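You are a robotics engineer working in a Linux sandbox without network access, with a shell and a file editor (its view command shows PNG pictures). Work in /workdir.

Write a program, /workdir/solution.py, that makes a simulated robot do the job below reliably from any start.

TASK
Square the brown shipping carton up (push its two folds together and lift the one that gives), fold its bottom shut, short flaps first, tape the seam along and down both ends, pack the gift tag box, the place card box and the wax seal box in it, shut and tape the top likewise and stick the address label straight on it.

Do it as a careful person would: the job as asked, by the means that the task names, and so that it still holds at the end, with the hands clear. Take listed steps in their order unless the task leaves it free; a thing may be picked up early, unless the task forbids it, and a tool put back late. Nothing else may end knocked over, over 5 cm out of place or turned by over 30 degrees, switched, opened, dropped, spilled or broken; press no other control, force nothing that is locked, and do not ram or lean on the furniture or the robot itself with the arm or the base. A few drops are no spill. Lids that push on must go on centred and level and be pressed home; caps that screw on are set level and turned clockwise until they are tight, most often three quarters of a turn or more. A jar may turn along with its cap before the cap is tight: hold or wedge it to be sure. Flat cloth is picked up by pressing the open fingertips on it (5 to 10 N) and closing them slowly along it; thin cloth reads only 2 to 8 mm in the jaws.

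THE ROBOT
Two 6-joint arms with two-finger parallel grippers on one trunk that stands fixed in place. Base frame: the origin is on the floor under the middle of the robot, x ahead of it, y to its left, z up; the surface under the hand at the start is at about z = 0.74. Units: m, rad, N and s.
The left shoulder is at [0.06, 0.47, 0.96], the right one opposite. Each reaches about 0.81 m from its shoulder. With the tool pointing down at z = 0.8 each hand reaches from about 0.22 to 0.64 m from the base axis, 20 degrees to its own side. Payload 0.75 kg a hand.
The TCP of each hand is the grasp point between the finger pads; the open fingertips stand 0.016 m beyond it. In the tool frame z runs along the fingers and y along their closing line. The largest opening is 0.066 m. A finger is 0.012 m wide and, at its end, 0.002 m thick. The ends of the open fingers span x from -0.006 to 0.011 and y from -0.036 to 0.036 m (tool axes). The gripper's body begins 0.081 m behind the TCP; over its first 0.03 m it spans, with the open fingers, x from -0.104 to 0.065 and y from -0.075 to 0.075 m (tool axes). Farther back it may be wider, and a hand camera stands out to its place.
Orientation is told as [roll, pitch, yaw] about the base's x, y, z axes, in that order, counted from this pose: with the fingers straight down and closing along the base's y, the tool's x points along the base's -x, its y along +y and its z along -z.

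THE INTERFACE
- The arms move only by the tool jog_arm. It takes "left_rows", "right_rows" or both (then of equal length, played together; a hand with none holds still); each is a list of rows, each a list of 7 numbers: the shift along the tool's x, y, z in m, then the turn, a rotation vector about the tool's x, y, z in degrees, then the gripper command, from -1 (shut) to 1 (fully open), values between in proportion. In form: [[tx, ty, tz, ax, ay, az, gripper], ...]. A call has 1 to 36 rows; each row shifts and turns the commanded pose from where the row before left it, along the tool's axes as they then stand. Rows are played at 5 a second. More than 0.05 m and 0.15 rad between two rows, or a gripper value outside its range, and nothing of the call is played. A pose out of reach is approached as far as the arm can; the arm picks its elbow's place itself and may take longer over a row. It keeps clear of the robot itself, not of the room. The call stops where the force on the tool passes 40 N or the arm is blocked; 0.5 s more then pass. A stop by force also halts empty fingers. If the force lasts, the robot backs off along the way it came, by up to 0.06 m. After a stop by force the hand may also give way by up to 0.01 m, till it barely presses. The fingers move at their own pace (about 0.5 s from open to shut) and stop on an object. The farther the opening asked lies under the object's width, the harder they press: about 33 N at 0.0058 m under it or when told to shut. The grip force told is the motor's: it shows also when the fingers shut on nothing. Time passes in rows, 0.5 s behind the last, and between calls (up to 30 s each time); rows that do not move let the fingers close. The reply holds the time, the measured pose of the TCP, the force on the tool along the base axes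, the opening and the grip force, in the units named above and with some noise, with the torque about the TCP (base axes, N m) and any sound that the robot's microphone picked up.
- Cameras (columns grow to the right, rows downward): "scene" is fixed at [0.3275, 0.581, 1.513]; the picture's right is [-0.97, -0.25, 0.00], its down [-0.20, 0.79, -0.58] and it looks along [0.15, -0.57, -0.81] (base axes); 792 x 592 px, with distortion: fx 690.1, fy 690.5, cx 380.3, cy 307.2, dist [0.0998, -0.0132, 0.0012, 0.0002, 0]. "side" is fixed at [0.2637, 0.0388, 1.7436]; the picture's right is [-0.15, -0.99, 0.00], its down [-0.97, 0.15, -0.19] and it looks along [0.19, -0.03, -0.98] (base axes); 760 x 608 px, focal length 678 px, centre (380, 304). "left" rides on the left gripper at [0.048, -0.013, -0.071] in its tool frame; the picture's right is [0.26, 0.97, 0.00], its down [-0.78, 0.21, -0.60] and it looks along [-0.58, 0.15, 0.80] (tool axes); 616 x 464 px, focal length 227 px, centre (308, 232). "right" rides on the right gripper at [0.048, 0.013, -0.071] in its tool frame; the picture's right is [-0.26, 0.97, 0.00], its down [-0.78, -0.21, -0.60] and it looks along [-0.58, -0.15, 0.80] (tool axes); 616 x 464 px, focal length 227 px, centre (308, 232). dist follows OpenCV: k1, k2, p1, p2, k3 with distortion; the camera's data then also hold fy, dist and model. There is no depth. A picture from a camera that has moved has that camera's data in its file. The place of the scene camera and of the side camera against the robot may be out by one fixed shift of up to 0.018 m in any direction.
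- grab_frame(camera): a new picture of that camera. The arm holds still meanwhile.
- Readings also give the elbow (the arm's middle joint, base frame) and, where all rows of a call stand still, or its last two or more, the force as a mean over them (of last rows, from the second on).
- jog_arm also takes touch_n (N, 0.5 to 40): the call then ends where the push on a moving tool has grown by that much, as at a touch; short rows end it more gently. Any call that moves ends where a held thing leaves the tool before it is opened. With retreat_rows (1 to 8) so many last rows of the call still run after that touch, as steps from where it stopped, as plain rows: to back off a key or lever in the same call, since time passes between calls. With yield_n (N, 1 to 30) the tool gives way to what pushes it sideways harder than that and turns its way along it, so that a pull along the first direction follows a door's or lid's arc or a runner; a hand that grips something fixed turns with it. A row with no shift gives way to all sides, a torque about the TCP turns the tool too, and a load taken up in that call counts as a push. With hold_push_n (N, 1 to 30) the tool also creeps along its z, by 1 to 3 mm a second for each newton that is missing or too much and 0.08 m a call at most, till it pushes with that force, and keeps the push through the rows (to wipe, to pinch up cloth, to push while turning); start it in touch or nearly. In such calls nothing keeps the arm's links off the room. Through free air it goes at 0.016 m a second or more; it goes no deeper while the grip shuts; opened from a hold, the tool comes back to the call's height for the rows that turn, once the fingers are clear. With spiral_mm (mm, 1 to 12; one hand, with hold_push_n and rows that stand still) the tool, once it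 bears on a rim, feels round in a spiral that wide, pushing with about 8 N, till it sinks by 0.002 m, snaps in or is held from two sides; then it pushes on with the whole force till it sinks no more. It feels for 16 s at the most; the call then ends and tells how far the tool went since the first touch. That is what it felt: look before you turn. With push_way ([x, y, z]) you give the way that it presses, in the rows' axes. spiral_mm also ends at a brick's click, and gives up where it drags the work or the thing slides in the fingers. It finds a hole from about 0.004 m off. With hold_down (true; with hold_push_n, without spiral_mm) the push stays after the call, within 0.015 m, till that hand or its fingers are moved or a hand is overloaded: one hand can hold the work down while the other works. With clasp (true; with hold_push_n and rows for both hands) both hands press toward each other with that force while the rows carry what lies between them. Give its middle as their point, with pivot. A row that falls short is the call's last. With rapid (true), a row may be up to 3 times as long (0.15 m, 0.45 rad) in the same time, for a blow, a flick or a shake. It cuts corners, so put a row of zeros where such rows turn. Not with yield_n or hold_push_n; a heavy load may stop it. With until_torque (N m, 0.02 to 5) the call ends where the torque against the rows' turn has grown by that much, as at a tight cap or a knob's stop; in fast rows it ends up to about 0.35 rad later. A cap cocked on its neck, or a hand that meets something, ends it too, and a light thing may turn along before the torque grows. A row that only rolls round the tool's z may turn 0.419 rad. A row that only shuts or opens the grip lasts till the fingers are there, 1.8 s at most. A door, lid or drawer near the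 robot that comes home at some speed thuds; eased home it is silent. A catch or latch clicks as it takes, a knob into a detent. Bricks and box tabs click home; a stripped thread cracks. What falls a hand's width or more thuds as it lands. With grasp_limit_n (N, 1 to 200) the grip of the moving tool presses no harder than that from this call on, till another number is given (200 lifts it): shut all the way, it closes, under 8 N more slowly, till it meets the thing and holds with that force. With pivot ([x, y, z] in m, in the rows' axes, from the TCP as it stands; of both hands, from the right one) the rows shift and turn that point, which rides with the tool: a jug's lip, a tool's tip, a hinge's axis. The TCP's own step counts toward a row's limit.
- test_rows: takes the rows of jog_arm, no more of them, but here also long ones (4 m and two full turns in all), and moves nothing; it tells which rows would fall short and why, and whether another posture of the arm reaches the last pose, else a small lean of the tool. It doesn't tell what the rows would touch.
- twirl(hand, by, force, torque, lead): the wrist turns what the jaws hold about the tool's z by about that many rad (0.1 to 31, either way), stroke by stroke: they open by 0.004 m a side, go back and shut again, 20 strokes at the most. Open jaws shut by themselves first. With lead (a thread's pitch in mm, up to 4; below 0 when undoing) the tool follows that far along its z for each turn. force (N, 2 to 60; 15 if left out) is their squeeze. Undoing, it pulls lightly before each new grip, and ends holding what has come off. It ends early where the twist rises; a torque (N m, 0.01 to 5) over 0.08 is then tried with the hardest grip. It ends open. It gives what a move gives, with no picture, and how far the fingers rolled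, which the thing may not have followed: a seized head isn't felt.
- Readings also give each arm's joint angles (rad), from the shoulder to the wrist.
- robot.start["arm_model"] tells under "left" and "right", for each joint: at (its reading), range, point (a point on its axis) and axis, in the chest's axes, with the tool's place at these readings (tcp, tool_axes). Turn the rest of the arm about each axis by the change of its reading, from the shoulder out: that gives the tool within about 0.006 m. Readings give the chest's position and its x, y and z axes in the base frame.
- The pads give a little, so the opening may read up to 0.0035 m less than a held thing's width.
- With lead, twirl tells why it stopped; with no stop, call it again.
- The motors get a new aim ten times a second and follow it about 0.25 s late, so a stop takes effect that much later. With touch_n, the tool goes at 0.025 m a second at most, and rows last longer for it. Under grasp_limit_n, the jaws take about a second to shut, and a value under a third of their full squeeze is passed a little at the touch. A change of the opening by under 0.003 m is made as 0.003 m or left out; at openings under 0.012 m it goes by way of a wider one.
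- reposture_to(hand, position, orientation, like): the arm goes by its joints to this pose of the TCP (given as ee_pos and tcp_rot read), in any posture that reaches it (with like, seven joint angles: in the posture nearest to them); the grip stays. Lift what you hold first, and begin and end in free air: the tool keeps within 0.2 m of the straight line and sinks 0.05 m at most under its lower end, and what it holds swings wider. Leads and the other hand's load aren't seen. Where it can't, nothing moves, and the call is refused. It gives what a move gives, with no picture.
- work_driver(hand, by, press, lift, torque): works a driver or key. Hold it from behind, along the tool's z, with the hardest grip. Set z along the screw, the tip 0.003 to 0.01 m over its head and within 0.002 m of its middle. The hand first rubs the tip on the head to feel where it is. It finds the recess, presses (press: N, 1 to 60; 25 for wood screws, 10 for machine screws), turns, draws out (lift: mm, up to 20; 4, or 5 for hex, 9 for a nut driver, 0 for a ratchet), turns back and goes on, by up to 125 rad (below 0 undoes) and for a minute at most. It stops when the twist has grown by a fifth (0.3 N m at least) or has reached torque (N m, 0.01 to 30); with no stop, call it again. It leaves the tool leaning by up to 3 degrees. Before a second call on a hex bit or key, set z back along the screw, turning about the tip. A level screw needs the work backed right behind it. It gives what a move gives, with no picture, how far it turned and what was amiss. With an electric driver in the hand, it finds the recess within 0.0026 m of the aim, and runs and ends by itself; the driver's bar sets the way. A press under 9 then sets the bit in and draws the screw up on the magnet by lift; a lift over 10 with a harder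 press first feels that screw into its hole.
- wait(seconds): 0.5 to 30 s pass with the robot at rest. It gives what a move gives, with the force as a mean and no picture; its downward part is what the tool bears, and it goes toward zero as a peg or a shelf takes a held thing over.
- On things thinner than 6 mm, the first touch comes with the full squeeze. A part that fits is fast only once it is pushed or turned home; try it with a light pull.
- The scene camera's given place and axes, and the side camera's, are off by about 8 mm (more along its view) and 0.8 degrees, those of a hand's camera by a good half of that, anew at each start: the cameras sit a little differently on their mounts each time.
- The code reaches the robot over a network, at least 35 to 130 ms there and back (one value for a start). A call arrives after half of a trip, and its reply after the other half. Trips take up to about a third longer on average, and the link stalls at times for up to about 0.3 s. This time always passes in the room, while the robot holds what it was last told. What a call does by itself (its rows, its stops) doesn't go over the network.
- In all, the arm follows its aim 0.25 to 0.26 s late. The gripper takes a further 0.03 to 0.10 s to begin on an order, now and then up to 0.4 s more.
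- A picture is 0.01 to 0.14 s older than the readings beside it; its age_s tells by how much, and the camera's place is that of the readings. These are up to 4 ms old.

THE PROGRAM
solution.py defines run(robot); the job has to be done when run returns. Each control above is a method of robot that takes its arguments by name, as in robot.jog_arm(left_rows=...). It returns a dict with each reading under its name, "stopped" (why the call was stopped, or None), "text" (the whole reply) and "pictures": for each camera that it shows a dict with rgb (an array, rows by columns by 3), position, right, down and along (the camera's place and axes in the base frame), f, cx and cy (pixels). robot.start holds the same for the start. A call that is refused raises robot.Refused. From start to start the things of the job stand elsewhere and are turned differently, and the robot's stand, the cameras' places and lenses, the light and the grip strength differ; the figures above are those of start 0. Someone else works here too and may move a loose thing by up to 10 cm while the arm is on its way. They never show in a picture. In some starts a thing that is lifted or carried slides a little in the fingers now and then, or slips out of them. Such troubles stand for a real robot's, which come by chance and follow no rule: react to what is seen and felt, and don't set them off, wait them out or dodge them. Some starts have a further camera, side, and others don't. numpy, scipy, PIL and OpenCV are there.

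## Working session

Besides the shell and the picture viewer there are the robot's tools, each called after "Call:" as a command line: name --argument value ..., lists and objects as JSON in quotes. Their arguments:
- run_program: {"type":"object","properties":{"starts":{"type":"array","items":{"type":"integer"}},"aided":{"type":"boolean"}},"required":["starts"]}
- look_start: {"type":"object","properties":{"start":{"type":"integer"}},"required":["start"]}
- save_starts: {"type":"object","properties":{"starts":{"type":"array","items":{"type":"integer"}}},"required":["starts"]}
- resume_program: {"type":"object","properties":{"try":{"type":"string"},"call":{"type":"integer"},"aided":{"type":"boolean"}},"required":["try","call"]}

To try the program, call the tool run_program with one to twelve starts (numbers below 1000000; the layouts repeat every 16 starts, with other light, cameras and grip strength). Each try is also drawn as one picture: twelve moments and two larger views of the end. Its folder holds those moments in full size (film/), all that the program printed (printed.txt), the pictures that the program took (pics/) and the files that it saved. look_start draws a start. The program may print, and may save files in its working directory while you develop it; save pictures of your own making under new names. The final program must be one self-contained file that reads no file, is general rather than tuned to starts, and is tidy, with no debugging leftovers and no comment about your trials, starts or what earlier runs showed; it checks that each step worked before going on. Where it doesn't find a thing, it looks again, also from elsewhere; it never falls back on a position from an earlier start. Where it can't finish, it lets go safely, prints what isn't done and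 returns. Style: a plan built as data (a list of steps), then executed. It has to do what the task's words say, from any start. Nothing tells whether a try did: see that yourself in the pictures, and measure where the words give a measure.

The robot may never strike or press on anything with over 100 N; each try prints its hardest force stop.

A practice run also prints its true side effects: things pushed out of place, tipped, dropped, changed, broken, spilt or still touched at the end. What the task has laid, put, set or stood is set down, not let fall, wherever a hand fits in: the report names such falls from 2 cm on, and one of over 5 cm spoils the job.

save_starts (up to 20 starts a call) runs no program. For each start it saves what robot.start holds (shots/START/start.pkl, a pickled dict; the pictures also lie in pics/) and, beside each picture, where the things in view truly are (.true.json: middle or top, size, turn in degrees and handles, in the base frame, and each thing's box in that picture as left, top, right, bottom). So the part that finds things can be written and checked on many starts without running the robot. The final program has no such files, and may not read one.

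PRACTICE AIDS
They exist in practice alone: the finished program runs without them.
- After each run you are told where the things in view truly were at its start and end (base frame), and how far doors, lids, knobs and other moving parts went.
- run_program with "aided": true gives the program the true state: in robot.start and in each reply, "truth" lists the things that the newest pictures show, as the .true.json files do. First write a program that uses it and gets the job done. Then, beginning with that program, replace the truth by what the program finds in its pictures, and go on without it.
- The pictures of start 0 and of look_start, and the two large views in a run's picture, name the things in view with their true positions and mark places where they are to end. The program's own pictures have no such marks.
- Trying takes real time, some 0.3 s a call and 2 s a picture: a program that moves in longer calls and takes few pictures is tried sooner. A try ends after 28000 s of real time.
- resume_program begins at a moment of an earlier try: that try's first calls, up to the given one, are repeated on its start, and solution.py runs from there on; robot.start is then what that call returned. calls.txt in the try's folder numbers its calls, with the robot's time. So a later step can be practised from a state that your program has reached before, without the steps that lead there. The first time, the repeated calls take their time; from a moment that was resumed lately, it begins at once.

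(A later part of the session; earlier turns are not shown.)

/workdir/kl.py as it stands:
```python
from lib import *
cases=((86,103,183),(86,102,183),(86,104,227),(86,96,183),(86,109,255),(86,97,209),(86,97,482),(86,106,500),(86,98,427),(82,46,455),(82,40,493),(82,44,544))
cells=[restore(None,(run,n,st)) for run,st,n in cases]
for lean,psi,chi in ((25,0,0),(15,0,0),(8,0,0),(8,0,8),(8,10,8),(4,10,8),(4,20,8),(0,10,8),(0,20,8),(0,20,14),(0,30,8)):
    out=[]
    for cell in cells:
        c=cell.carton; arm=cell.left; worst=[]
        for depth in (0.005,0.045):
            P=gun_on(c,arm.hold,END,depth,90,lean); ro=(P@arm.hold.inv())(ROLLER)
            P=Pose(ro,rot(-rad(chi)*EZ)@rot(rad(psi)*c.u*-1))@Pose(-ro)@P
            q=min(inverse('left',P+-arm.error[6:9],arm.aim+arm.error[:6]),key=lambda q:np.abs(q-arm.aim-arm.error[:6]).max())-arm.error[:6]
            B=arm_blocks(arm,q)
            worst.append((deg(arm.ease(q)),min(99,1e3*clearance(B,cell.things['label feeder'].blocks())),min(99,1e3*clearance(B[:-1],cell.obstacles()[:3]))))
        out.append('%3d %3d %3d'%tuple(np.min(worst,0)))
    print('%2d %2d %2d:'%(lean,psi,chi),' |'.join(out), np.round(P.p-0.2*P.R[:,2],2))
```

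Call:
resume_program --try "runs/086_start103" --call 175 --aided true

```text
start 103: the program ran to its end; ended at 308 s after 10 calls; force stops 0; side effects: order front bottom is still touched; order gun is still touched; picture: runs/092_start103/film.png
truly, at the start (base frame, m): brown shipping carton middle [0.458, 0.085, 0.742], turned -97.0 degrees; gift tag box middle [0.436, -0.429, 0.764], turned 69.0 degrees; brown shipping carton inside top [0.418, 0.089, 0.818], turned -97.0 degrees; place card box middle [0.498, -0.298, 0.763], turned 69.0 degrees; wax seal box middle [0.541, -0.392, 0.766], turned 69.0 degrees; address label middle [0.325, 0.343, 0.815], turned -81.0 degrees; brown shipping carton left bottom flap middle [0.382, 0.124, 0.748], turned to 0.0 degrees (shut 90.0, open 0.0); brown shipping carton front bottom flap middle [0.375, 0.095, 0.742], turned to 0.0 degrees (shut 90.0, open 0.0); brown shipping carton left wall middle [0.461, 0.114, 0.748], turned to 2.0 degrees (shut 90.0, open 0.0); brown shipping carton back bottom flap middle [0.357, -0.054, 0.751], turned to 0.0 degrees (shut 90.0, open 0.0); label feeder middle [0.369, 0.35, 0.777], turned -81.0 degrees; brown shipping carton back wall middle [0.44, -0.064, 0.751], turned to 178.0 degrees (shut 90.0, open 0.0); brown shipping carton left top flap middle [0.541, 0.105, 0.748], turned to 0.0 degrees (shut 90.0, open 0.0); brown shipping carton front top flap middle [0.541, 0.075, 0.742], turned to 0.0 degrees (shut 90.0, open 0.0); brown shipping carton back top flap middle [0.523, -0.074, 0.751], turned to 0.0 degrees (shut 90.0, open 0.0); red tape gun middle [0.573, 0.384, 0.769], turned -91.0 degrees
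truly, at the end (base frame, m): brown shipping carton middle [0.339, 0.021, 0.861], turned -75.0 degrees; gift tag box middle [0.436, -0.429, 0.764], turned 69.0 degrees; brown shipping carton inside top [0.413, 0.041, 0.901], turned -75.0 degrees; place card box middle [0.498, -0.298, 0.763], turned 69.0 degrees; wax seal box middle [0.541, -0.392, 0.766], turned 69.0 degrees; address label middle [0.325, 0.343, 0.815], turned -81.0 degrees; brown shipping carton front bottom flap middle [0.375, 0.031, 0.907], turned to 90.3 degrees (shut 90.0, open 0.0); red tape gun middle [0.373, 0.234, 1.143], turned -50.0 degrees; brown shipping carton left bottom flap middle [0.396, 0.107, 0.903], turned to 90.0 degrees (shut 90.0, open 0.0); brown shipping carton back bottom flap middle [0.45, 0.051, 0.907], turned to 90.3 degrees (shut 90.0, open 0.0); brown shipping carton right bottom flap middle [0.43, -0.026, 0.903], turned to 90.0 degrees (shut 90.0, open 0.0); brown shipping carton left wall middle [0.386, 0.144, 0.861], turned to 89.9 degrees (shut 90.0, open 0.0); brown shipping carton front top flap middle [0.34, 0.022, 0.778], turned to 1.7 degrees (shut 90.0, open 0.0); brown shipping carton back wall middle [0.487, 0.06, 0.861], turned to 90.1 degrees (shut 90.0, open 0.0); brown shipping carton right wall middle [0.44, -0.063, 0.861], turned to 89.9 degrees (shut 90.0, open 0.0); brown shipping carton left top flap middle [0.386, 0.144, 0.782], turned to 0.0 degrees (shut 90.0, open 0.0)
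truly, parts that move: brown shipping carton left bottom flap turns from 90 (shut) to 0 (open) degrees: 0 at the start, 0 to 90 on the way, 90 at the end; brown shipping carton front bottom flap turns from 90 (shut) to 0 (open) degrees: 0 at the start, 0 to 90.3 on the way, 90.3 at the end; brown shipping carton left wall turns from 90 (shut) to 0 (open) degrees: 2 at the start, 2 to 89.9 on the way, 89.9 at the end; brown shipping carton back bottom flap turns from 90 (shut) to 0 (open) degrees: 0 at the start, 0 to 90.3 on the way, 90.3 at the end; brown shipping carton back wall turns from 90 (shut) to 0 (open) degrees: 178 at the start, 90.1 to 178 on the way, 90.1 at the end; brown shipping carton left top flap turns from 90 (shut) to 0 (open) degrees: 0 at the start, 0 to 0 on the way, 0 at the end; brown shipping carton front top flap turns from 90 (shut) to 0 (open) degrees: 0 at the start, 0 to 2.5 on the way, 1.7 at the end; brown shipping carton back top flap turns from 90 (shut) to 0 (open) degrees: 0 at the start, 0 to 0 on the way, 0 at the end
```

```bash
cd /workdir; grep -v ">>" runs/092_start103/out.txt | cut -c1-220
```

```text
[176] start lean 40 -0.3 swiv -1 miss [1 1 1] true [-96  -1  14] M 0.32 gap 0.0219 C [0.337, 0.022] 
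[177] off lean 12 +0.5 swiv -0 miss [ 0  2 -4] true [-127   -2   -5] M -0.04 gap 0.0219 C [0.337, 0.022] 
[178] wall lean 12 +5.3 swiv 13 miss [ 1 -2 -9] true [-123    1  -26] M -0.31 gap 0.0232 C [0.337, 0.022] rip
[179] wall lean 13 +5.4 swiv 13 miss [ -3   0 -12] true [-122    3  -31] M -0.49 gap 0.0231 C [0.337, 0.022] 
[180] wall lean 13 +6.3 swiv 13 miss [ -5   2 -12] true [-122    5  -40] M -0.55 gap 0.0232 C [0.337, 0.022] 
[181] wall lean 13 +6.0 swiv 17 miss [-1  0 -8] true [-118    4  -50] M -0.35 gap 0.0231 C [0.339, 0.021] 
[182] cut lean 24 +6.6 swiv 18 miss [ 7 -7  2] true [-123    0  -42] M 0.06 gap 0.0231 C [0.339, 0.021] 
[183] cut lean 34 +6.0 swiv 17 miss [ 7 -8 -2] true [-123    1  -42] M -0.02 gap 0.023 C [0.339, 0.021] snap
[184] away lean 42 +6.4 swiv 18 miss [ 0  0 -2] true [-144   11   98] M 0.20 gap 0.023 C [0.339, 0.021] 
```

View /workdir/runs/092_start103/shots.png

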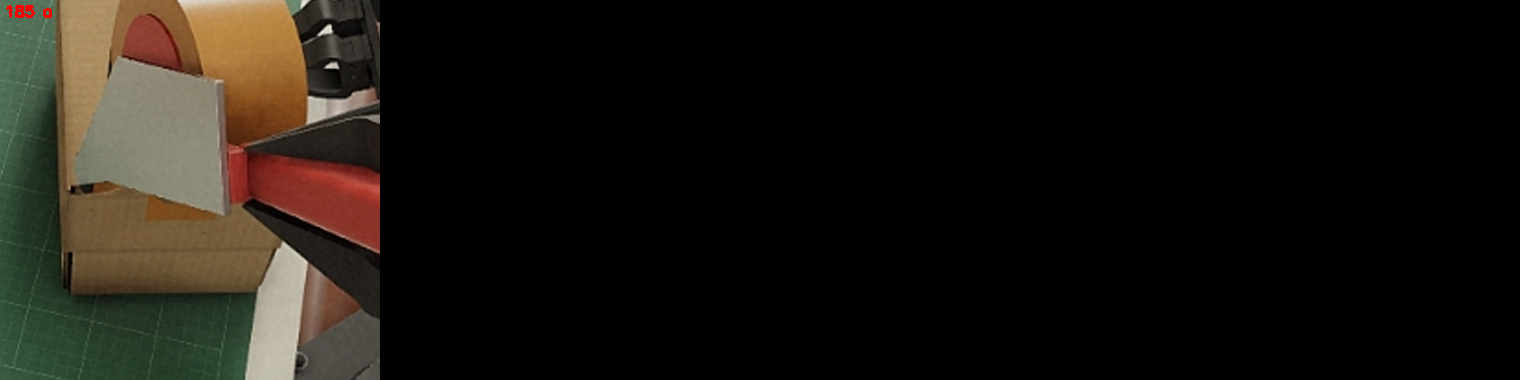

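```bash
cd /workdir; sed -n 290,312p src/d_models.py
```

```text
                range(-90, 90, 30), size[0] - 0.002, 0.05)


# The gun's frame lies in the middle of its roll, with x toward its nose, y away from its roller and z up as it lies.
ROLLER, ROLLER_RADIUS = vec(0.104, -0.06, 0), 0.0125
HANDLE = span((-0.186, -0.059), (-0.0375, -0.0178), (-0.0135, 0.0135))
GUN = Kind([(red_edge, [drum(0.038, 0.0255)]), (red_edge, corners([HANDLE])), (amber_edge, [drum(0.0538, -0.0255, 0.0255)])],
           [(is_red, drum(0.022, 0.0255)[::4]), (is_red, surface([HANDLE], 0.016))],
           [(Pose(R=rot(rad(a) * EZ)), vec(0.05, 0.021, 0.029)) for a in range(0, 180, 45)]
           + [HANDLE, (Pose((0.025, -0.032, 0), rot(rad(-7.3) * EZ)), vec(0.08, 0.02, 0.029)), (Pose(ROLLER), vec(0.012, 0.012, 0.029))],
           0.029, width=0.021, mass=0.4)

# The feeder's frame lies on the table, with y from the label's free end toward the feeder's back.
HOUSING, SHEET = span((-0.0595, 0.0595), (-0.049, 0.058), (0, 0.074)), span((-0.025, 0.025), (-0.083, -0.007), (0.0754, 0.0756))
FEEDER = Kind([(dark_edge, corners([HOUSING])), (white_edge, corners([SHEET]))],
              [(is_dark, np.array([(x, y, 0.074) for x in (-0.042, 0, 0.042) for y in (-0.03, 0.008, 0.04) if x or y > 0])),
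               (is_white, surface([span((-0.018, 0.018), (-0.046, -0.012), (0.0755, 0.0755))], 0.012))], [HOUSING, SHEET])
NOTHING = Kind()
BOXES = ("gift tag box", "place card box", "wax seal box")
KINDS = {"tape gun": GUN, "label feeder": FEEDER, "board": Kind(blocks=[span((-0.11, 0.11), (-0.11, 0.11), (0, 0.008))]),
         "label": Kind([(white_edge, corners([(Pose(), SHEET[1])]))]),
         "gift tag box": box_kind((0.05, 0.085, 0.032), (-0.25, -0.13)), "place card box": box_kind((0.054, 0.1, 0.03), (0.35, -0.41)),
         "wax seal box": box_kind((0.045, 0.06, 0.036), (0.45, 0.5))}
```

```bash
cd /workdir; sed -i 's/^for lean,psi,chi in .*/for lean,psi,chi in ((11,15,-12),(11,15,-5),(11,12,-5),(11,5,-7),(11,20,-3),(11,25,-2),(14,12,-5),(14,5,-7),(14,0,-8),(16,0,-8),(16,10,-5)):/; s/for depth in (0.005,0.045)/for depth in (0.0,0.028)/' kl.py; python3 kl.py; grep -n "Q_LOW\|Q_HIGH" src/a_geo.py | head -3
```

```text
11 15 -12:  12  82  45 |  7  51  34 |  9  49  52 |  8  92  26 |  6  56  21 | 15  99  78 | 15  86   8 | 15   9  25 |  9  39  -6 | 15   2   6 | 10  11   9 |  6  17   0 [0.11 0.38 0.93]
11 15 -5:  12  82  67 |  9  51  52 | -6  49  72 |  4  91  17 |  3  56  13 | 17  99  85 |  2  65  15 | 14   8   6 |  0  27   0 | -5   1  11 | 21  12  28 |  4  15  -8 [0.14 0.42 0.93]
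11 12 -5:  11  81  66 | -1  53  51 | -1  50  67 |  3  92  14 |  2  57  11 | -1  99  77 |  5  67   6 | 14  10   0 |  3  28  -6 | -3   3   5 | 20  11  25 |  3  17 -13 [0.13 0.41 0.93]
11  5 -7:   9  80  52 |  4  56  45 |  6  53  53 |  4  94  11 |  3  57   7 | 11  99  57 | 14  78 -11 | 13  14   6 |  8  34 -22 |  7   7  -6 |  1   7  14 |  4  22 -22 [0.11 0.4  0.91]
11 20 -3:  10  85  75 | 12  49  59 | 13  46  78 |  5  88  24 |  4  54  20 | 21  99  99 | 19  54  33 |  4   5  20 | 12  21  14 | 22  -1  29 | 24  15  39 |  5  11   3 [0.16 0.43 0.94]
11 25 -2:  13  86  80 | 16  47  63 | 17  44  83 |  7  84  30 |  5  56  26 | 22  99  99 | 22  50  50 | -3   2  35 | 15  16  29 | 24  -3  47 | 26  18  51 |  7   8  15 [0.17 0.44 0.95]
14 12 -5:  13  92  69 |  0  53  54 |  0  50  74 |  6  93  29 |  5  60  26 |  0  99  93 |  5  71  23 | 15  14  17 |  3  28   9 | -2   6  20 | -7  13  30 |  4  22   1 [0.14 0.41 0.94]
14  5 -7:  11  94  60 |  6  56  46 |  8  52  66 |  6  95  23 |  5  57  20 | 14  99  74 | 15  78   4 | 14  18  10 |  8  34  -6 |  8  10   0 |  2   9  17 |  4  28  -9 [0.12 0.39 0.93]
14  0 -8:  10  93  55 |  4  57  42 |  7  53  60 |  7  98  23 |  5  59  19 | 13  99  62 | 14  83  -7 | 14  21  16 |  8  37 -15 | 14  13  -7 |  9   6  10 |  5  32 -10 [0.11 0.38 0.91]
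16  0 -8:  11  99  56 |  6  57  43 |  8  53  62 |  8  99  31 |  7  59  28 | 14  99  73 | 15  85   4 | 15  24  19 |  9  37  -4 | 15  15   0 | 10   7  11 |  6  35   0 [0.11 0.38 0.93]
16 10 -5:  14  95  70 |  5  53  54 |  5  50  74 |  7  94  38 |  6  61  34 |  3  99  98 |  8  75  29 | 15  18  25 |  6  28  15 |  0   9  25 | -5  13  30 |  5  27   8 [0.14 0.41 0.95]
97:Q_LOW = vec(-3.054, -1.815, 0.035, -3.054, -1.832, -3.054)
98:Q_HIGH = vec(3.054, 1.221, 3.106, 3.054, 2.199, 3.054)
```

```bash
cd /workdir; cat dn.py; python3 dn.py 81 82 86 2>&1 | cut -c1-200 | head -60; cat src/g_site.py
```

```text
# dn.py runs...: each descent of the left wall
import sys,glob,re; from lib import *
def roller(e,C,g):
    S=e['state']; hold=unplain(S['arms']['left']['hold']); K=unplain(S['rig']['things'])['carton']; r=e['rep']; A=e['arms']['left']
    q=inverse('left',read_pose(r,'left'),np.delete(r['left_joint angles'],2))[0]; P=(forward('left',q+A['err'][:6])+A['err'][6:9])@hold.inv()
    R=rot(rad(C['yaw'])*EZ); u,w=R[:,0],R[:,1]; off=vec(*C['centre'])*(1,1,0); mid=min((off+k*0.077*w for k in (1,-1)),key=lambda m:norm(m[:2]-K.x[:2]))+K.top[2]*EZ
    an=lambda v: deg(np.arctan2(v[2],-v@u)); h=vec(*g['handles'][0])-g['centre']; dl=an(h)-an(P.R@vec(-0.0934,-0.0173,0))
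    ro=vec(*g['centre'])+P.R@rot(-rad(dl)*EZ)@vec(0.1375,-0.0505,0)
    return np.round(K.level.R.T@(P(ROLLER)-K.top)*1e3).astype(int),np.round(R.T@(ro-mid)*1e3).astype(int),round(an(-P.R[:,0])),round(dl),np.round(deg(R.T@P.R[:,2]))[0],K.stance[:3]
for run in sys.argv[1:]:
  for d in sorted(glob.glob(f'runs/{int(run):03d}_start*')):
    L=pickle.load(open(d+'/log.pkl','rb')); C=None; prev=None; T0=[(int(m[1]),m[2]) for m in re.finditer(r'\[(\d+)\]   tape_shares .* tails (.*)',open(d+'/out.txt').read())]
    for e in L:
        T={short(t['name']):t for t in e['rep'].get('truth',[])}; C=T.get('C',C); g=T.get('red_tape_gun')
        if e['name']=='jog_arm' and g and e['state']['arms']['left']['carried']=='tape gun':
            if len(e['hands'])==2 and abs(norm(e['arms']['right']['push'])-6)<0.1 and prev:
                a,b=roller(*prev),roller(e,C,g)
                print(d[5:].replace('_start','/'),e['n'],a[5],'pre',a[0],a[1],'post',b[0],b[1],'lean',b[2],'+',b[3],'ax',b[4],'dC',np.round((vec(*C['centre'])-prev[1]['centre'])[:2]*1e3).astype(int),'g',e['rep']['left_grip_force'],len(e['rep'].get('heard','').split()),next((t for n,t in T0 if n>e['n']),''))
            if 'left' in e['hands']: prev=(e,C,g)
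081/17 221 upt pre [-128    1   -8] [-129    1   -7] post [-111   -8  -38] [-126  -12  -49] lean 27 + 6 ax 6.0 dC [ 0 -2] g 33.2 1 [60, 40]
081/20 223 upt pre [-128    0   -5] [-127   -2   -5] post [-116   -6  -40] [-127  -10  -51] lean 29 + 5 ax 5.0 dC [ 0 -2] g 33.2 2 [60, 60]
081/24 221 upt pre [-125    0   -4] [-126   -1   -2] post [-116    2  -34] [-124   -3  -41] lean 27 + 4 ax 1.0 dC [1 0] g 33.2 2 [60, 60]
081/25 307 upt pre [-125    4    1] [-127    2    2] post [-112    0  -34] [-125   -5  -45] lean 27 + 5 ax 6.0 dC [ 0 -1] g 32.5 2 [60, 60]
081/25 628 upr pre [-127    3   -4] [-126    2   -4] post [-112   -5  -38] [-125   -8  -51] lean 28 + 6 ax 3.0 dC [ 0 -1] g 33.0 4 [80, 80]
081/28 202 upt pre [-129    0   -6] [-127    3   -4] post [-114   -6  -37] [-123   -7  -51] lean 28 + 6 ax 3.0 dC [0 1] g 24.9 2 [60, 60]
081/28 453 upr pre [-127    2   -3] [-128    0   -4] post [-111   -5  -34] [-123  -11  -51] lean 27 + 7 ax 3.0 dC [0 0] g 25.6 3 [-1, 80]
081/28 530 upr pre [-128    2   -4] [-126    0   -3] post [-111   -6  -35] [-124   -9  -52] lean 28 + 7 ax 2.0 dC [0 0] g 24.7 2 [-1, 80]
081/28 607 upr pre [-130    3   -5] [-127    2   -5] post [-109   -6  -35] [-125  -11  -55] lean 28 + 8 ax 5.0 dC [0 0] g 24.6 3 [-1, 80]
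081/30 208 upt pre [-129    3   -4] [-129    0   -8] post [-114   -2  -35] [-126  -11  -51] lean 28 + 7 ax 6.0 dC [ 0 -1] g 29.4 1 [60, 40]
081/30 459 upr pre [-128    1   -4] [-131    2   -4] post [-113   -2  -35] [-127   -4  -44] lean 27 + 4 ax 1.0 dC [1 0] g 29.2 2 [-1, 80]
081/30 536 upr pre [-126   10   -1] [-129   11   -1] post [-109    1  -34] [-129   -1  -50] lean 27 + 7 ax 0.0 dC [1 0] g 28.8 4 [-1, 80]
081/30 613 upr pre [-123    8    3] [-125    8    5] post [-110   33   -2] [-126   26    2] lean 20 + -1 ax 8.0 dC [  5 -12] g 28.8 0 [-1, 80]
081/31 224 upt pre [-129   -1   -6] [-127    2   -7] post [-117   -5  -41] [-126   -5  -52] lean 29 + 4 ax 6.0 dC [ 0 -2] g 32.5 1 [60, 60]
081/31 476 upr pre [-127    4   -4] [-129    6   -5] post [-113   -2  -36] [-126    1  -49] lean 28 + 5 ax 2.0 dC [0 0] g 32.8 4 [-1, 80]
081/31 555 upr pre [-128    3   -6] [-127    6   -7] post [-114    0  -34] [-127    5  -47] lean 28 + 5 ax 1.0 dC [0 0] g 33.1 4 [-1, 80]
081/31 633 upr pre [-126    2   -4] [-126    5   -4] post [-108    0  -29] [-127    3  -42] lean 26 + 5 ax 2.0 dC [ 1 -7] g 32.9 2 [-1, 80]
082/33 227 upt pre [-130   -3  -11] [-125   -2  -14] post [-111  -12  -40] [-122  -13  -69] lean 28 + 10 ax 4.0 dC [-2  4] g 24.5 2 [60, 20]
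082/38 203 upt pre [-129    0   -5] [-129    3   -6] post [-113   -9  -35] [-123   -6  -52] lean 27 + 7 ax 3.0 dC [0 2] g 21.1 1 [60, 0]
082/38 281 upt pre [-128   -1   -1] [-130    1    0] post [-111   -7  -32] [-124   -7  -46] lean 27 + 5 ax 3.0 dC [-1  1] g 21.0 1 [60, 0]
082/38 359 upt pre [-127   -1   -6] [-133    1   -6] post [-111   -8  -34] [-124   -8  -46] lean 27 + 5 ax 3.0 dC [0 2] g 21.1 0 [60, 0]
082/40 224 upt pre [-129    1   -6] [-128   -3   -4] post [-116   -1  -36] [-127  -11  -41] lean 28 + 3 ax 8.0 dC [-3 -2] g 33.2 1 [60, 40]
082/40 495 upr pre [-129   -2   -8] [-130   -2   -7] post [-115   -4  -37] [-128   -6  -46] lean 27 + 4 ax 2.0 dC [ 1 -1] g 33.3 1 [80, 80]
082/40 576 upr pre [-128    3   -7] [-129    5   -5] post [-113    0  -35] [-128   -1  -45] lean 27 + 4 ax 2.0 dC [ 0 -3] g 33.3 2 [80, 50]
082/41 243 upt pre [-127    0   -9] [-124   -5   -5] post [-114   -4  -43] [-124  -10  -53] lean 28 + 4 ax 3.0 dC [0 0] g 33.1 2 [60, 60]
082/41 552 upr pre [-126    8   -4] [-125   10   -5] post [-107   -3  -37] [-125   -5  -52] lean 28 + 7 ax 5.0 dC [-1 -6] g 33.0 4 [80, 80]
082/44 203 upt pre [-129    1   -5] [-129   -2   -9] post [-115   -4  -36] [-125   -8  -55] lean 27 + 7 ax 2.0 dC [-1  3] g 25.4 1 [60, 10]
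082/44 281 upt pre [-123    0    3] [-120   -2    6] post [-94  -7  -3] [-75 -11  16] lean 21 + -7 ax 2.0 dC [0 9] g 25.2 1 [60, 30]
082/44 546 upr pre [-128   -2   -3] [-131    0   -8] post [-108  -11  -33] [-126   -8  -56] lean 27 + 9 ax 3.0 dC [0 0] g 25.0 1 [80, 80]
082/46 209 upt pre [-129   -1   -6] [-126   -4    1] post [-115   -5  -37] [-127  -12  -49] lean 27 + 5 ax 4.0 dC [0 0] g 24.9 1 [60, 40]
082/46 457 upr pre [-128    4   -3] [-126    1    4] post [-116   27   -7] [-121   19    6] lean 21 + -4 ax 8.0 dC [ 1 -6] g 25.1 0 [80, 20]
082/46 537 upr pre [-130   -3   -8] [-130   -6   -4] post [-111  -12  -36] [-127  -15  -51] lean 27 + 6 ax 1.0 dC [0 1] g 24.8 1 [80, 60]
082/46 614 upr pre [-132   -5  -10] [-132   -7   -4] post [-114  -11  -38] [-125  -15  -48] lean 27 + 5 ax 2.0 dC [-1  1] g 25.2 1 [80, 60]
082/47 225 upt pre [-126    2   -1] [-122    4    7] post [-91  -6  -2] [-76  -4  15] lean 20 + -6 ax 6.0 dC [-1  8] g 33.2 1 [40, 0]
082/47 305 upt pre [-128   -3   -8] [-128   -3   -4] post [-116   -8  -40] [-127  -10  -48] lean 28 + 3 ax 7.0 dC [ 0 -1] g 33.1 2 [60, 60]
082/47 565 upr pre [-129    0   -5] [-127    4   -6] post [-113   -8  -37] [-128   -8  -54] lean 28 + 6 ax 1.0 dC [ 1 -1] g 32.8 4 [80, 80]
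082/52 224 upt pre [-127    1   -2] [-130    0   -1] post [-115   -2  -35] [-123    0  -44] lean 28 + 4 ax 1.0 dC [0 1] g 32.7 2 [60, 40]
082/52 495 upr pre [-128   -3   -5] [-128    3   -7] post [-115   -8  -39] [-125   -3  -49] lean 28 + 4 ax 2.0 dC [ 0 -1] g 32.8 4 [80, 80]
086/101 201 upt pre [-126   -1    3] [-124    2    0] post [-111   -6  -31] [-124   -8  -54] lean 26 + 9 ax 4.0 dC [0 2] g 22.2 1 [60, 20]
086/101 274 upt pre [-125   -1    3] [-124   -1    0] post [-110   -5  -31] [-124   -8  -57] lean 26 + 10 ax 4.0 dC [-1  4] g 22.3 1 [60, 40]
086/102 185 upt pre [-126    0    5] [-125   -2    3] post [-107   18    4] [-120   -6    8] lean 20 + -1 ax 16.0 dC [19 -8] g 33.0 0 [60, 0]
086/102 259 upt pre [-125    2    7] [-121    3    8] post [-112   20    3] [-125    9    5] lean 20 + -1 ax 17.0 dC [ 10 -11] g 33.0 0 [60, 0]
086/102 333 upt pre [-126   -1    4] [-129   -1    6] post [-90  -6   1] [-82  -6  16] lean 20 + -5 ax 14.0 dC [5 4] g 32.9 1 [60, 0]
086/103 185 upt pre [-126   -2    2] [-126   -6   -2] post [-110  -10  -33] [-131  -20  -59] lean 27 + 11 ax 3.0 dC [0 0] g 20.5 0 [60, 0]
086/103 258 upt pre [-126    0    4] [-125   -1   -2] post [-110  -10  -32] [-130  -16  -60] lean 26 + 11 ax 2.0 dC [0 0] g 20.2 0 [60, 0]
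086/103 331 upt pre [-126   -1    4] [-124   -3    0] post [-109  -10  -31] [-130  -15  -61] lean 26 + 12 ax 2.0 dC [0 0] g 20.2 1 [60, 20]
086/104 229 upt pre [-126    0    4] [-131   -2    4] post [-110   -5  -29] [-125  -13  -41] lean 26 + 6 ax 8.0 dC [-4  2] g 24.3 0 [40, 0]
086/104 302 upt pre [-126    1    5] [-135   -7    5] post [-110   -7  -29] [-126  -21  -39] lean 26 + 5 ax 10.0 dC [1 1] g 23.9 0 [40, 0]
086/106 196 upt pre [-125    0    8] [-124    1    4] post [-113   -2  -29] [-125   -3  -49] lean 26 + 7 ax 1.0 dC [ 0 -1] g 21.8 0 [60, 0]
086/106 269 upt pre [-127    2    6] [-125    3    2] post [-112   -6  -31] [-124   -2  -52] lean 26 + 8 ax -1.0 dC [-1  0] g 21.9 1 [60, 40]
086/106 502 upr pre [-128    2    1] [-132    2   -4] post [-108   -7  -28] [-124   -9  -50] lean 26 + 9 ax 2.0 dC [0 0] g 22.0 1 [80, 60]
086/108 185 upt pre [-127    0    3] [-125   -3   -3] post [-114   -6  -33] [-124  -13  -50] lean 27 + 5 ax 4.0 dC [ 1 -1] g 33.0 1 [60, 40]
086/108 259 upt pre [-126   -2    2] [-124   -1   -2] post [-112   -7  -33] [-127  -11  -51] lean 27 + 6 ax 5.0 dC [ 1 -3] g 32.9 2 [60, 60]
086/108 332 upt pre [-129    1   -1] [-126   -2   -8] post [-114   -6  -35] [-123  -13  -56] lean 28 + 6 ax 6.0 dC [1 0] g 33.2 1 [60, 60]
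086/109 257 upt pre [-127    1    4] [-128    0   -4] post [-113   -4  -31] [-129   -6  -56] lean 26 + 9 ax 2.0 dC [0 0] g 20.9 0 [60, 0]
086/96 185 upt pre [-126   -1    5] [-131   -6    3] post [-114   -1  -33] [-125   -8  -41] lean 27 + 4 ax 2.0 dC [0 0] g 33.0 0 [0, 0]
086/96 258 upt pre [-126    1    6] [-135    0    6] post [-115   -2  -32] [-130   -4  -39] lean 27 + 3 ax 3.0 dC [0 0] g 32.9 2 [0, 60]
086/96 331 upt pre [-126    1    7] [-135   -2    8] post [-107   14   -1] [-112   10    5] lean 20 + -2 ax 7.0 dC [0 0] g 33.4 0 [0, 60]
086/97 211 upt pre [-127    1    2] [-126    1    4] post [-113   -6  -35] [-126  -11  -48] lean 27 + 5 ax 6.0 dC [ 1 -1] g 33.7 1 [40, 40]
086/97 484 upr pre [-128    2    2] [-132   -2    4] post [-109   -6  -32] [-124  -13  -35] lean 26 + 2 ax 3.0 dC [ 1 -4] g 32.9 0 [60, 20]
# ---------------------------------------------------------------- where the carton should be

REACH = 0.585                                           # how far from the shoulder a wrist works well
DETOUR = 1.2                                            # what it costs to have the carton moved once more
FIELD_CORNER, FIELD_STEP = vec(0.1, -0.6, TABLE), 0.004


def lack(margin, wanted):
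    """A cost that is 0 while a margin is as wide as wanted, and 1 when it is used up."""
    return np.maximum(0, 1 - margin / wanted) ** 2


def room_field(cell):
    """On a grid over the table: how far it is to the nearest thing other than the carton."""
    x, y, z = (low + np.arange(0, size, FIELD_STEP) for low, size in zip(FIELD_CORNER, (0.7, 1.2, 0.12)))
    field = np.inf
    for pose, half in cell.obstacles("carton"):
        beside = (np.abs((table_grid(x, y, TABLE) - pose.p) @ pose.R) - half)[..., :2].max(-1)
        field = np.minimum(field, np.maximum(beside[..., None], z - pose.p[2] - half[2]))
    return field


def site_costs(cell, carton, sites, hands=(), blocks=()):
    """How badly each site (x, y, yaw) suits some work, which is told for the carton where it is: the carton has to be on
    the table, the hands ([(arm, pose)]) at ease, and all of them and the further blocks clear of the other things."""
    turns = Rotation.from_euler("z", sites[:, 2:] - carton.x[2]).as_matrix()

    def moved(points, which=slice(None)):
        return (np.reshape(points, (-1, 3)) - carton.x[:3] * (1, 1, 0)) @ turns[which].swapaxes(1, 2) + sites[which, None] * (1, 1, 0)

    cost = lack(moved(carton.feet())[..., 0].min(1) - cell.edge, 0.015)
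    for arm in {arm for arm, _ in hands}:
        poses = [pose for other, pose in hands if other is arm]
        places, axes = moved([pose.p for pose in poses]) - arm.error[6:9], turns[:, None] @ [pose.R for pose in poses]
        cost += lack(REACH - norm(places - HAND * axes[..., 2] - shoulder(arm.hand), axis=-1).max(1), 0.02)
        cost += lack(arm.ease(solutions(arm.hand, places, axes) - arm.error[:6]).max(0).min(1) - 0.1, 0.12)
    blocks = [*carton.blocks(), *blocks]
    points = np.vstack([surface(blocks, 0.02), *corners(blocks), *(pose(hand_points()) for _, pose in hands)])
    points, room, field = points[points[:, 2] < TABLE + 0.11], np.full(len(sites), -0.03), room_field(cell)
    for some in np.array_split(np.flatnonzero(cost < cost.min() + 5), 20):
        room[some] = map_coordinates(field, (moved(points, some) - FIELD_CORNER).T / FIELD_STEP, order=0, mode="nearest").min(0)
    return cost + lack(room, 0.02) + 2 * lack(room, 0.007)


def best_site(cell, carton, needs, wishes=()):
    """The carton at the best site, and how much better that is than where it is. The needs, and the wishes of later
    work, are functions that give the costs of sites."""
    axes = np.arange(cell.edge + 0.04, 0.6, 0.014), np.arange(-0.2, 0.26, 0.014), rad(np.arange(-105, -54, 5))
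    sites = np.vstack([np.stack(np.meshgrid(*axes), -1).reshape(-1, 3), carton.x[:3]])
    costs = 2 * norm(sites[:, :2] - carton.x[:2], axis=1) + 0.5 * np.abs(wrap(sites[:, 2] - carton.x[2]))
    costs += sum(need(cell, carton, sites) for need in needs) + sum(np.minimum(DETOUR, wish(cell, carton, sites)) for wish in wishes)
    return carton.at(sites[costs.argmin()]), costs[-1] - costs.min()


def holding(*hands):
    """The need to keep these holds ((arm, pose)) on the carton."""
    return lambda cell, carton, sites: site_costs(cell, carton, sites, hands)


def slide(cell, arms, carton, site, lead=0.0, speed=0.05):
    """The hands, as they hold the carton, take it over the table to a site."""
    distance, turn = carton.level.gap(site.level)
    steps = np.linspace(0, 1, int(max(distance / 0.02, turn / 0.1)) + 2)[1:]
    paths = {arm: [carton.level.toward(site.level, t) @ carton.level.inv() @ arm.goal for t in steps] for arm in arms}
    cell.move({arm: [pose.pushing(arm.push + lead * unit(path[-1].p - arm.goal.p)) for pose in path] for arm, path in paths.items()}, speed)
    cell.things["carton"] = site


def flap_holds(cell, carton):
    """For each hand that is to slide the open carton, the poses in which it may pinch a short flap by its free edge."""
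    if carton.stance == "lying":
        up = carton.level.R @ vec(np.cos(carton.shear), 0, np.sin(carton.shear))
        point = carton.pose((-LENGTH / 2 - 0.001, 0.026 - HEIGHT / 2 - FLAP, 0.001)) + 0.105 * up
        return {cell.right: [tips_at(point, aim(carton.w * np.cos(rad(lean)) - up * np.sin(rad(lean)), roll * up))
                             for lean in (48, 38, 56) for roll in (-1, 1)]}
    flaps = {arm: carton.hinge(2 + arm.side) @ Pose(R=rot(carton.flaps[2 + arm.side] * EY)) for arm in (cell.left, cell.right)}
    return {arm: [tips_at(flap((FLAP - 0.022) * EZ), aim(carton.w * np.sin(rad(lean)) - flap.R[:, 2] * np.cos(rad(lean)), roll * carton.w))
                  for lean, roll in ((20, -1), (20, 1), (32, -1), (5, -1), (-12, -1))] for arm, flap in flaps.items()}


def bring(cell, need, *wishes):
    """If the open carton is badly placed for some work, takes it by its short flaps and slides it to a better site."""
    carton = cell.carton
    if need(cell, carton, carton.x[None, :3])[0] < 0.6 * DETOUR:
        return carton
    holds = flap_holds(cell, carton)
    site, gain = best_site(cell, carton, [need, holding(*((arm, poses[0]) for arm, poses in holds.items()))], wishes)
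    if gain < 0.6 * DETOUR:
        return carton
    ways, shift, arms = [], site.level @ carton.level.inv(), list(holds)
    for arm, poses in holds.items():
        arm.grip = grip_for(0.03)
        paths = [[backed(hold, 0.06) + 0.04 * EZ, backed(hold, 0.06), hold, shift @ hold, backed(shift @ hold, 0.05)] for hold in poses]
        ways.append(Way(arm, paths, cell.obstacles("carton") + cell.table))
    cell.approach("carton", *ways)
    cell.move({way.arm: way.path[2] for way in ways}, 0.06)
    cell.pinch(*arms)
    slide(cell, arms, cell.carton, site, 1.5)
    cell.move({arm: eased([arm.goal]) for arm in arms})
    cell.release(arms, 0.025)
    cell.move({arm: backed(arm.goal, 0.06) for arm in arms}, 0.1)
    return cell.locate(cell.carton)
```

```bash
cd /workdir; cat src/e_shapes.py src/j_pack.py src/y_plan.py; cat ed.py; cat e.py e_ns.py
```

```text
# ---------------------------------------------------------------- the shapes of the arms

BODY = [span((-0.2, 0.18), (-0.6, 0.6), (0.5, 0.83))] + [span((-0.1, 0.165), (y - 0.06, y + 0.06), (0.8, 0.89)) for y in (-0.47, 0.47)]


def hand_blocks(opening):
    fingers = [span(x, sorted((k * opening / 2, k * (opening / 2 + thick))), z) for k in (-1, 1) for x, thick, z in (
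        ((-0.002, 0.009), 0.003, (0.008, 0.016)), ((-0.007, 0.014), 0.009, (-0.006, 0.008)),
        ((-0.015, 0.021), 0.017, (-0.026, -0.006)), ((-0.027, 0.033), 0.028, (-0.07, -0.026)))]
    return fingers + [span((-0.03, 0.045), (-0.075, 0.075), (-0.1, -0.07)), span((0.035, 0.062), (-0.025, 0.025), (-0.09, -0.068)),
                      span((-0.105, -0.03), (-0.022, 0.022), (-0.14, -0.095)), span((-0.035, 0.035), (-0.04, 0.04), (-0.225, -0.1))]


def hand_points():
    """Points on the outside of the hand. The fingers taper, so only the rear corners of their blocks count."""
    solids = corners(hand_blocks(0.02))
    return np.vstack([TIP] + [solid[::2] for solid in solids[:8]] + solids[8:] + [(a[::2] + a[1::2]) / 2 for a in solids[8:]])


def arm_blocks(arm, q):
    """The hand with what it holds, the forearm and the upper arm at these joint readings."""
    points, axes, tcp = chain(arm.hand, q + arm.error[:6])
    links = [(Pose((a + b) / 2, aim(b - a, axes[1])), vec(0.032, 0.03, norm(b - a) / 2)) for a, b in (points[2:4], points[1:3])]
    return placed(Pose(arm.error[6:9]), placed(tcp, hand_blocks(0.034 + 0.032 * arm.grip) + arm.held) + links)


def clearance(some, others):
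    """A lower bound on the distance between two lists of blocks; below 0 where they overlap."""
    (pa, Ra, ha), (pb, Rb, hb) = ((np.array([p.p for p, _ in blocks]), np.array([p.R.T for p, _ in blocks]),
                                   np.array([half for _, half in blocks])) for blocks in (some, others))
    Ra, Rb = np.broadcast_arrays(Ra[:, None], Rb[None])
    crossed = np.cross(Ra[:, :, :, None], Rb[:, :, None]).reshape(*Ra.shape[:2], 9, 3)
    length = norm(crossed, axis=-1, keepdims=True)
    axes = np.concatenate([Ra, Rb, np.where(length > 1e-3, crossed / (length + 1e-12), EZ)], 2)
    reach = ((np.abs(axes @ Ra.swapaxes(2, 3)) * ha[:, None, None]).sum(-1)
             + (np.abs(axes @ Rb.swapaxes(2, 3)) * hb[None, :, None]).sum(-1))
    return (np.abs((axes * (pb[None] - pa[:, None])[:, :, None]).sum(-1)) - reach).max(-1).min()
# ---------------------------------------------------------------- taking things and packing the boxes

FLOOR = TABLE + 0.0065                                  # of the upright carton
SLOTS = dict(zip(BOXES, ((0.056, 18), (-0.054, -18), (0.0, 0))))        # where along the carton, and how far the hand rolls
TURNS_ASIDE = (0, -45, 45, -80, 80)


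def lowest(blocks):
    return np.vstack(corners(blocks))[:, 2].min()


def rising_path(cell, arm, low, turn=0):
    """From a pose on the table to over the carton's height, drawing in toward the shoulder or so many degrees aside of it."""
    top, inward = np.vstack(corners(cell.carton.blocks()))[:, 2].max() + 0.04 - TABLE, rot(rad(turn) * EZ) @ -outward(arm, low.p)
    return [low] + [low + (height * EZ + 0.4 * (height - 0.04) * inward) for height in np.linspace(0.04, max(0.18, top), 6)]


def grasp_path(cell, arm, thing, hold, lean):
    """Down to a grasp and up again. The hand leans by a rotation vector, told in the thing's frame."""
    upright = thing.pose @ hold
    path = rising_path(cell, arm, tips_at(upright(TIP), rot(thing.pose.R @ lean) @ upright.R))
    return [path[3], path[1], path[0], path[-1]]


def take(cell, arm, name, options, opening, force):
    """Grasps a thing by the best of these (hold, lean) and lifts it clear of the others."""
    thing, arm.grip = cell.known(name), grip_for(opening)
    way = Way(arm, [grasp_path(cell, arm, thing, *option) for option in options], cell.obstacles(name, "board"), 0.17)
    cell.approach(name, way)
    cell.move({arm: way.path[2] + 0.03 * EZ})
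    cell.move({arm: way.path[2]}, 0.08)
    cell.grip(arm, 0, 6, grasp_limit_n=force)
    if abs(arm.opening - KINDS[name].width) > 0.008:
        cell.release([arm], opening)
        raise Trouble(f"the fingers have missed the {name}")
    arm.grasp = options[way.choice][0]
    arm.lifted = way.path[2] @ arm.grasp.inv()
    cell.carry(arm, name, arm.grasp)
    paths = [rising_path(cell, arm, way.path[2], turn)[1:] for turn in TURNS_ASIDE]
    cell.move({arm: Way(arm, paths, cell.obstacles("board"), 0.15, 1).path or paths[0]}, 0.12)


def put_back(cell, arm):
    """Sets what an arm carries down where it was taken, or a little aside if something else has come too near."""
    with suppress(Trouble):
        cell.check_hold(arm)
    name, paths = arm.carried, []
    shifts = [np.zeros(3)] + [0.013 * heading(a) for a in rad(np.arange(0, 360, 45))]
    for shift, share in product(shifts, (1, 0.5, 0)):
        down = (arm.lifted @ arm.grasp.toward(arm.hold, share)) + shift
        down += (lowest(cell.things[name].blocks()) - lowest(placed(down, arm.held))) * EZ
        paths += [rising_path(cell, arm, down, turn)[::-1] for turn in TURNS_ASIDE]
    way = Way(arm, paths, cell.obstacles("board"), 0.2)
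    cell.begin(way)
    cell.move({arm: way.path[2:-1]}, 0.12)
    cell.move({arm: way.path[-1].pushing(-10 * arm.load[0] * EZ)}, 0.05)
    laid, arm.push = arm.pose @ arm.hold.inv(), np.zeros(3)
    cell.things[name] = cell.things[name].at(np.r_[laid.p[:2], np.arctan2(laid.R[1, 0], laid.R[0, 0])])
    cell.release([arm], arm.opening + 0.022)
    cell.move({arm: way.path[-2:0:-1]}, 0.12)


def box_hold(name):
    """The hold on a box that has the fingertips 0.042 m beyond the carton's middle when the box lies near its far wall."""
    half = KINDS[name].blocks[0][1]
    return tips_at(vec(0, half[1] - 0.025, half[2] - 0.012), aim(slant(EY, 26), -EY))


def packing_path(carton, name, held):
    """From over the open carton down to a box's slot, with the held blocks just on the floor."""
    (along, roll), half = SLOTS[name], KINDS[name].blocks[0][1]

    def at(along, roll, height):
        box = carton.level @ Pose((along, 0.067 - half[1], 0.03), rot(-rad(roll) * EY))
        hand = box @ box_hold(name)
        shift = np.clip(box.p - hand(held[0][0].p), -0.01, 0.01) * (1, 1, 0)
        return hand + (shift + (FLOOR + height - lowest(placed(hand, held))) * EZ)

    return [at(0, -12, 0.2), at(0, -12, 0.175), at(0, -8, 0.12), at(0.6 * along, roll, 0.06), at(along, roll, 0.03), at(along, roll, 0)]


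def packing_costs(cell, carton, sites):
    paths = [packing_path(carton, name, placed(box_hold(name).inv(), KINDS[name].blocks)) for name in BOXES if name in cell.things]
    return site_costs(cell, carton, sites, [(cell.right, pose) for path in paths for pose in path[1::2]])


def seen_inside(cell, name):
    """Whether the right hand's camera shows at least 3 square centimetres of the box's colour low in the carton."""
    places = cell.carton.level(table_grid(np.arange(-0.1, 0.1, 0.002), np.arange(-0.07, 0.07, 0.002), 0.03).reshape(-1, 3))
    return np.sum(agreement(cell.views("right"), KINDS[name].patches[0][0], places) > 0.4) * 0.002 ** 2 > 0.0003


def pack(cell, name):
    """The right hand takes a box from the board and sets it down in the carton."""
    arm = cell.right
    cell.known("carton")
    if arm.carried != name:
        bring(cell, packing_costs)
        holds = [Pose(R=rot(turn * EZ)) @ box_hold(name) for turn in (0, np.pi)]
        take(cell, arm, name, [(hold, rad(lean) * EY) for lean in (0, 12, -12) for hold in holds], 0.066, 12)
    cell.check_hold(arm)
    way = Way(arm, [packing_path(cell.carton, name, arm.held)])
    cell.approach("carton", way)
    cell.move({arm: way.path[2:4]}, 0.15)
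    cell.settle(arm)
    cell.move({arm: way.path[4:]}, 0.05)
    cell.release([arm], KINDS[name].width + 0.008)
    cell.move({arm: way.path[-2:2:-1]}, 0.1)
    inside = seen_inside(cell, name)
    cell.move({arm: way.path[2::-1]}, 0.15)
    if not inside:
        raise Trouble(f"the {name} is not to be seen in the carton")
    del cell.things[name]
# ---------------------------------------------------------------- the job

PLAN = [
    ("set the cameras and the arms against the mat", calibrate),
    ("find the things", survey),
    ("lift the flat carton's fold", lift_fold),
    ("square the carton up", bend_square),
    ("stand it with its bottom up", roll_up, "upturned"),
    ("fold the bottom's short flaps", fold_short_flaps),
    ("fold the bottom's long flaps", fold_long_flaps),
    ("tape the bottom", tape_seam),
    ("tip the carton over", tip_over),
    ("stand it upright", roll_up, "upright"),
    *((f"pack the {name}", pack, name) for name in BOXES),
    ("fold the top's short flaps", fold_short_flaps),
    ("fold the top's long flaps", fold_long_flaps),
    ("tape the top", tape_seam),
    ("stick the address label on", stick_label),
]
TRIES = 4


def attempt(cell, text, step, *arguments):
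    """Carries a step out, anew after any trouble. Returns whether it came off."""
    for _ in range(TRIES):
        try:
            step(cell, *arguments)
            return True
        except (Trouble, cell.robot.Refused) as trouble:
            print(f"Trying to {text}: {trouble}")
            with suppress(Trouble, cell.robot.Refused):
                cell.recover()
    return False


def leave(cell):
    """Sets down what is still carried, and takes the hands clear."""
    for arm in cell.arms.values():
        if arm.carried in cell.things:
            put_back(cell, arm)
    if cell.things:
        cell.travel({arm: parked(arm) for arm in cell.arms.values()})


def run(robot):
    cell = Cell(robot)
    failed = next((k for k, step in enumerate(PLAN) if not attempt(cell, *step)), None)
    attempt(cell, "take the hands clear", leave)
    print("The job is done." if failed is None else "Not done: " + "; ".join(text for text, *_ in PLAN[failed:]) + ".")
def sub(f,a,b):
    f='/workdir/src/'+f+'.py'; s=open(f).read(); assert s.count(a)==1,(f,a,s.count(a)); open(f,'w').write(s.replace(a,b))
def between(f,a,b,new):
    f='/workdir/src/'+f+'.py'; s=open(f).read(); i=s.index(a); j=s.index(b,i) if b else len(s); open(f,'w').write(s[:i]+new+s[j:])
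def main(cell):
    trace_on(); runplan(cell,tries=3)
def main(cell):
    cell.fixed.pop('side',None)
    trace_on(); runplan(cell,tries=3)
```

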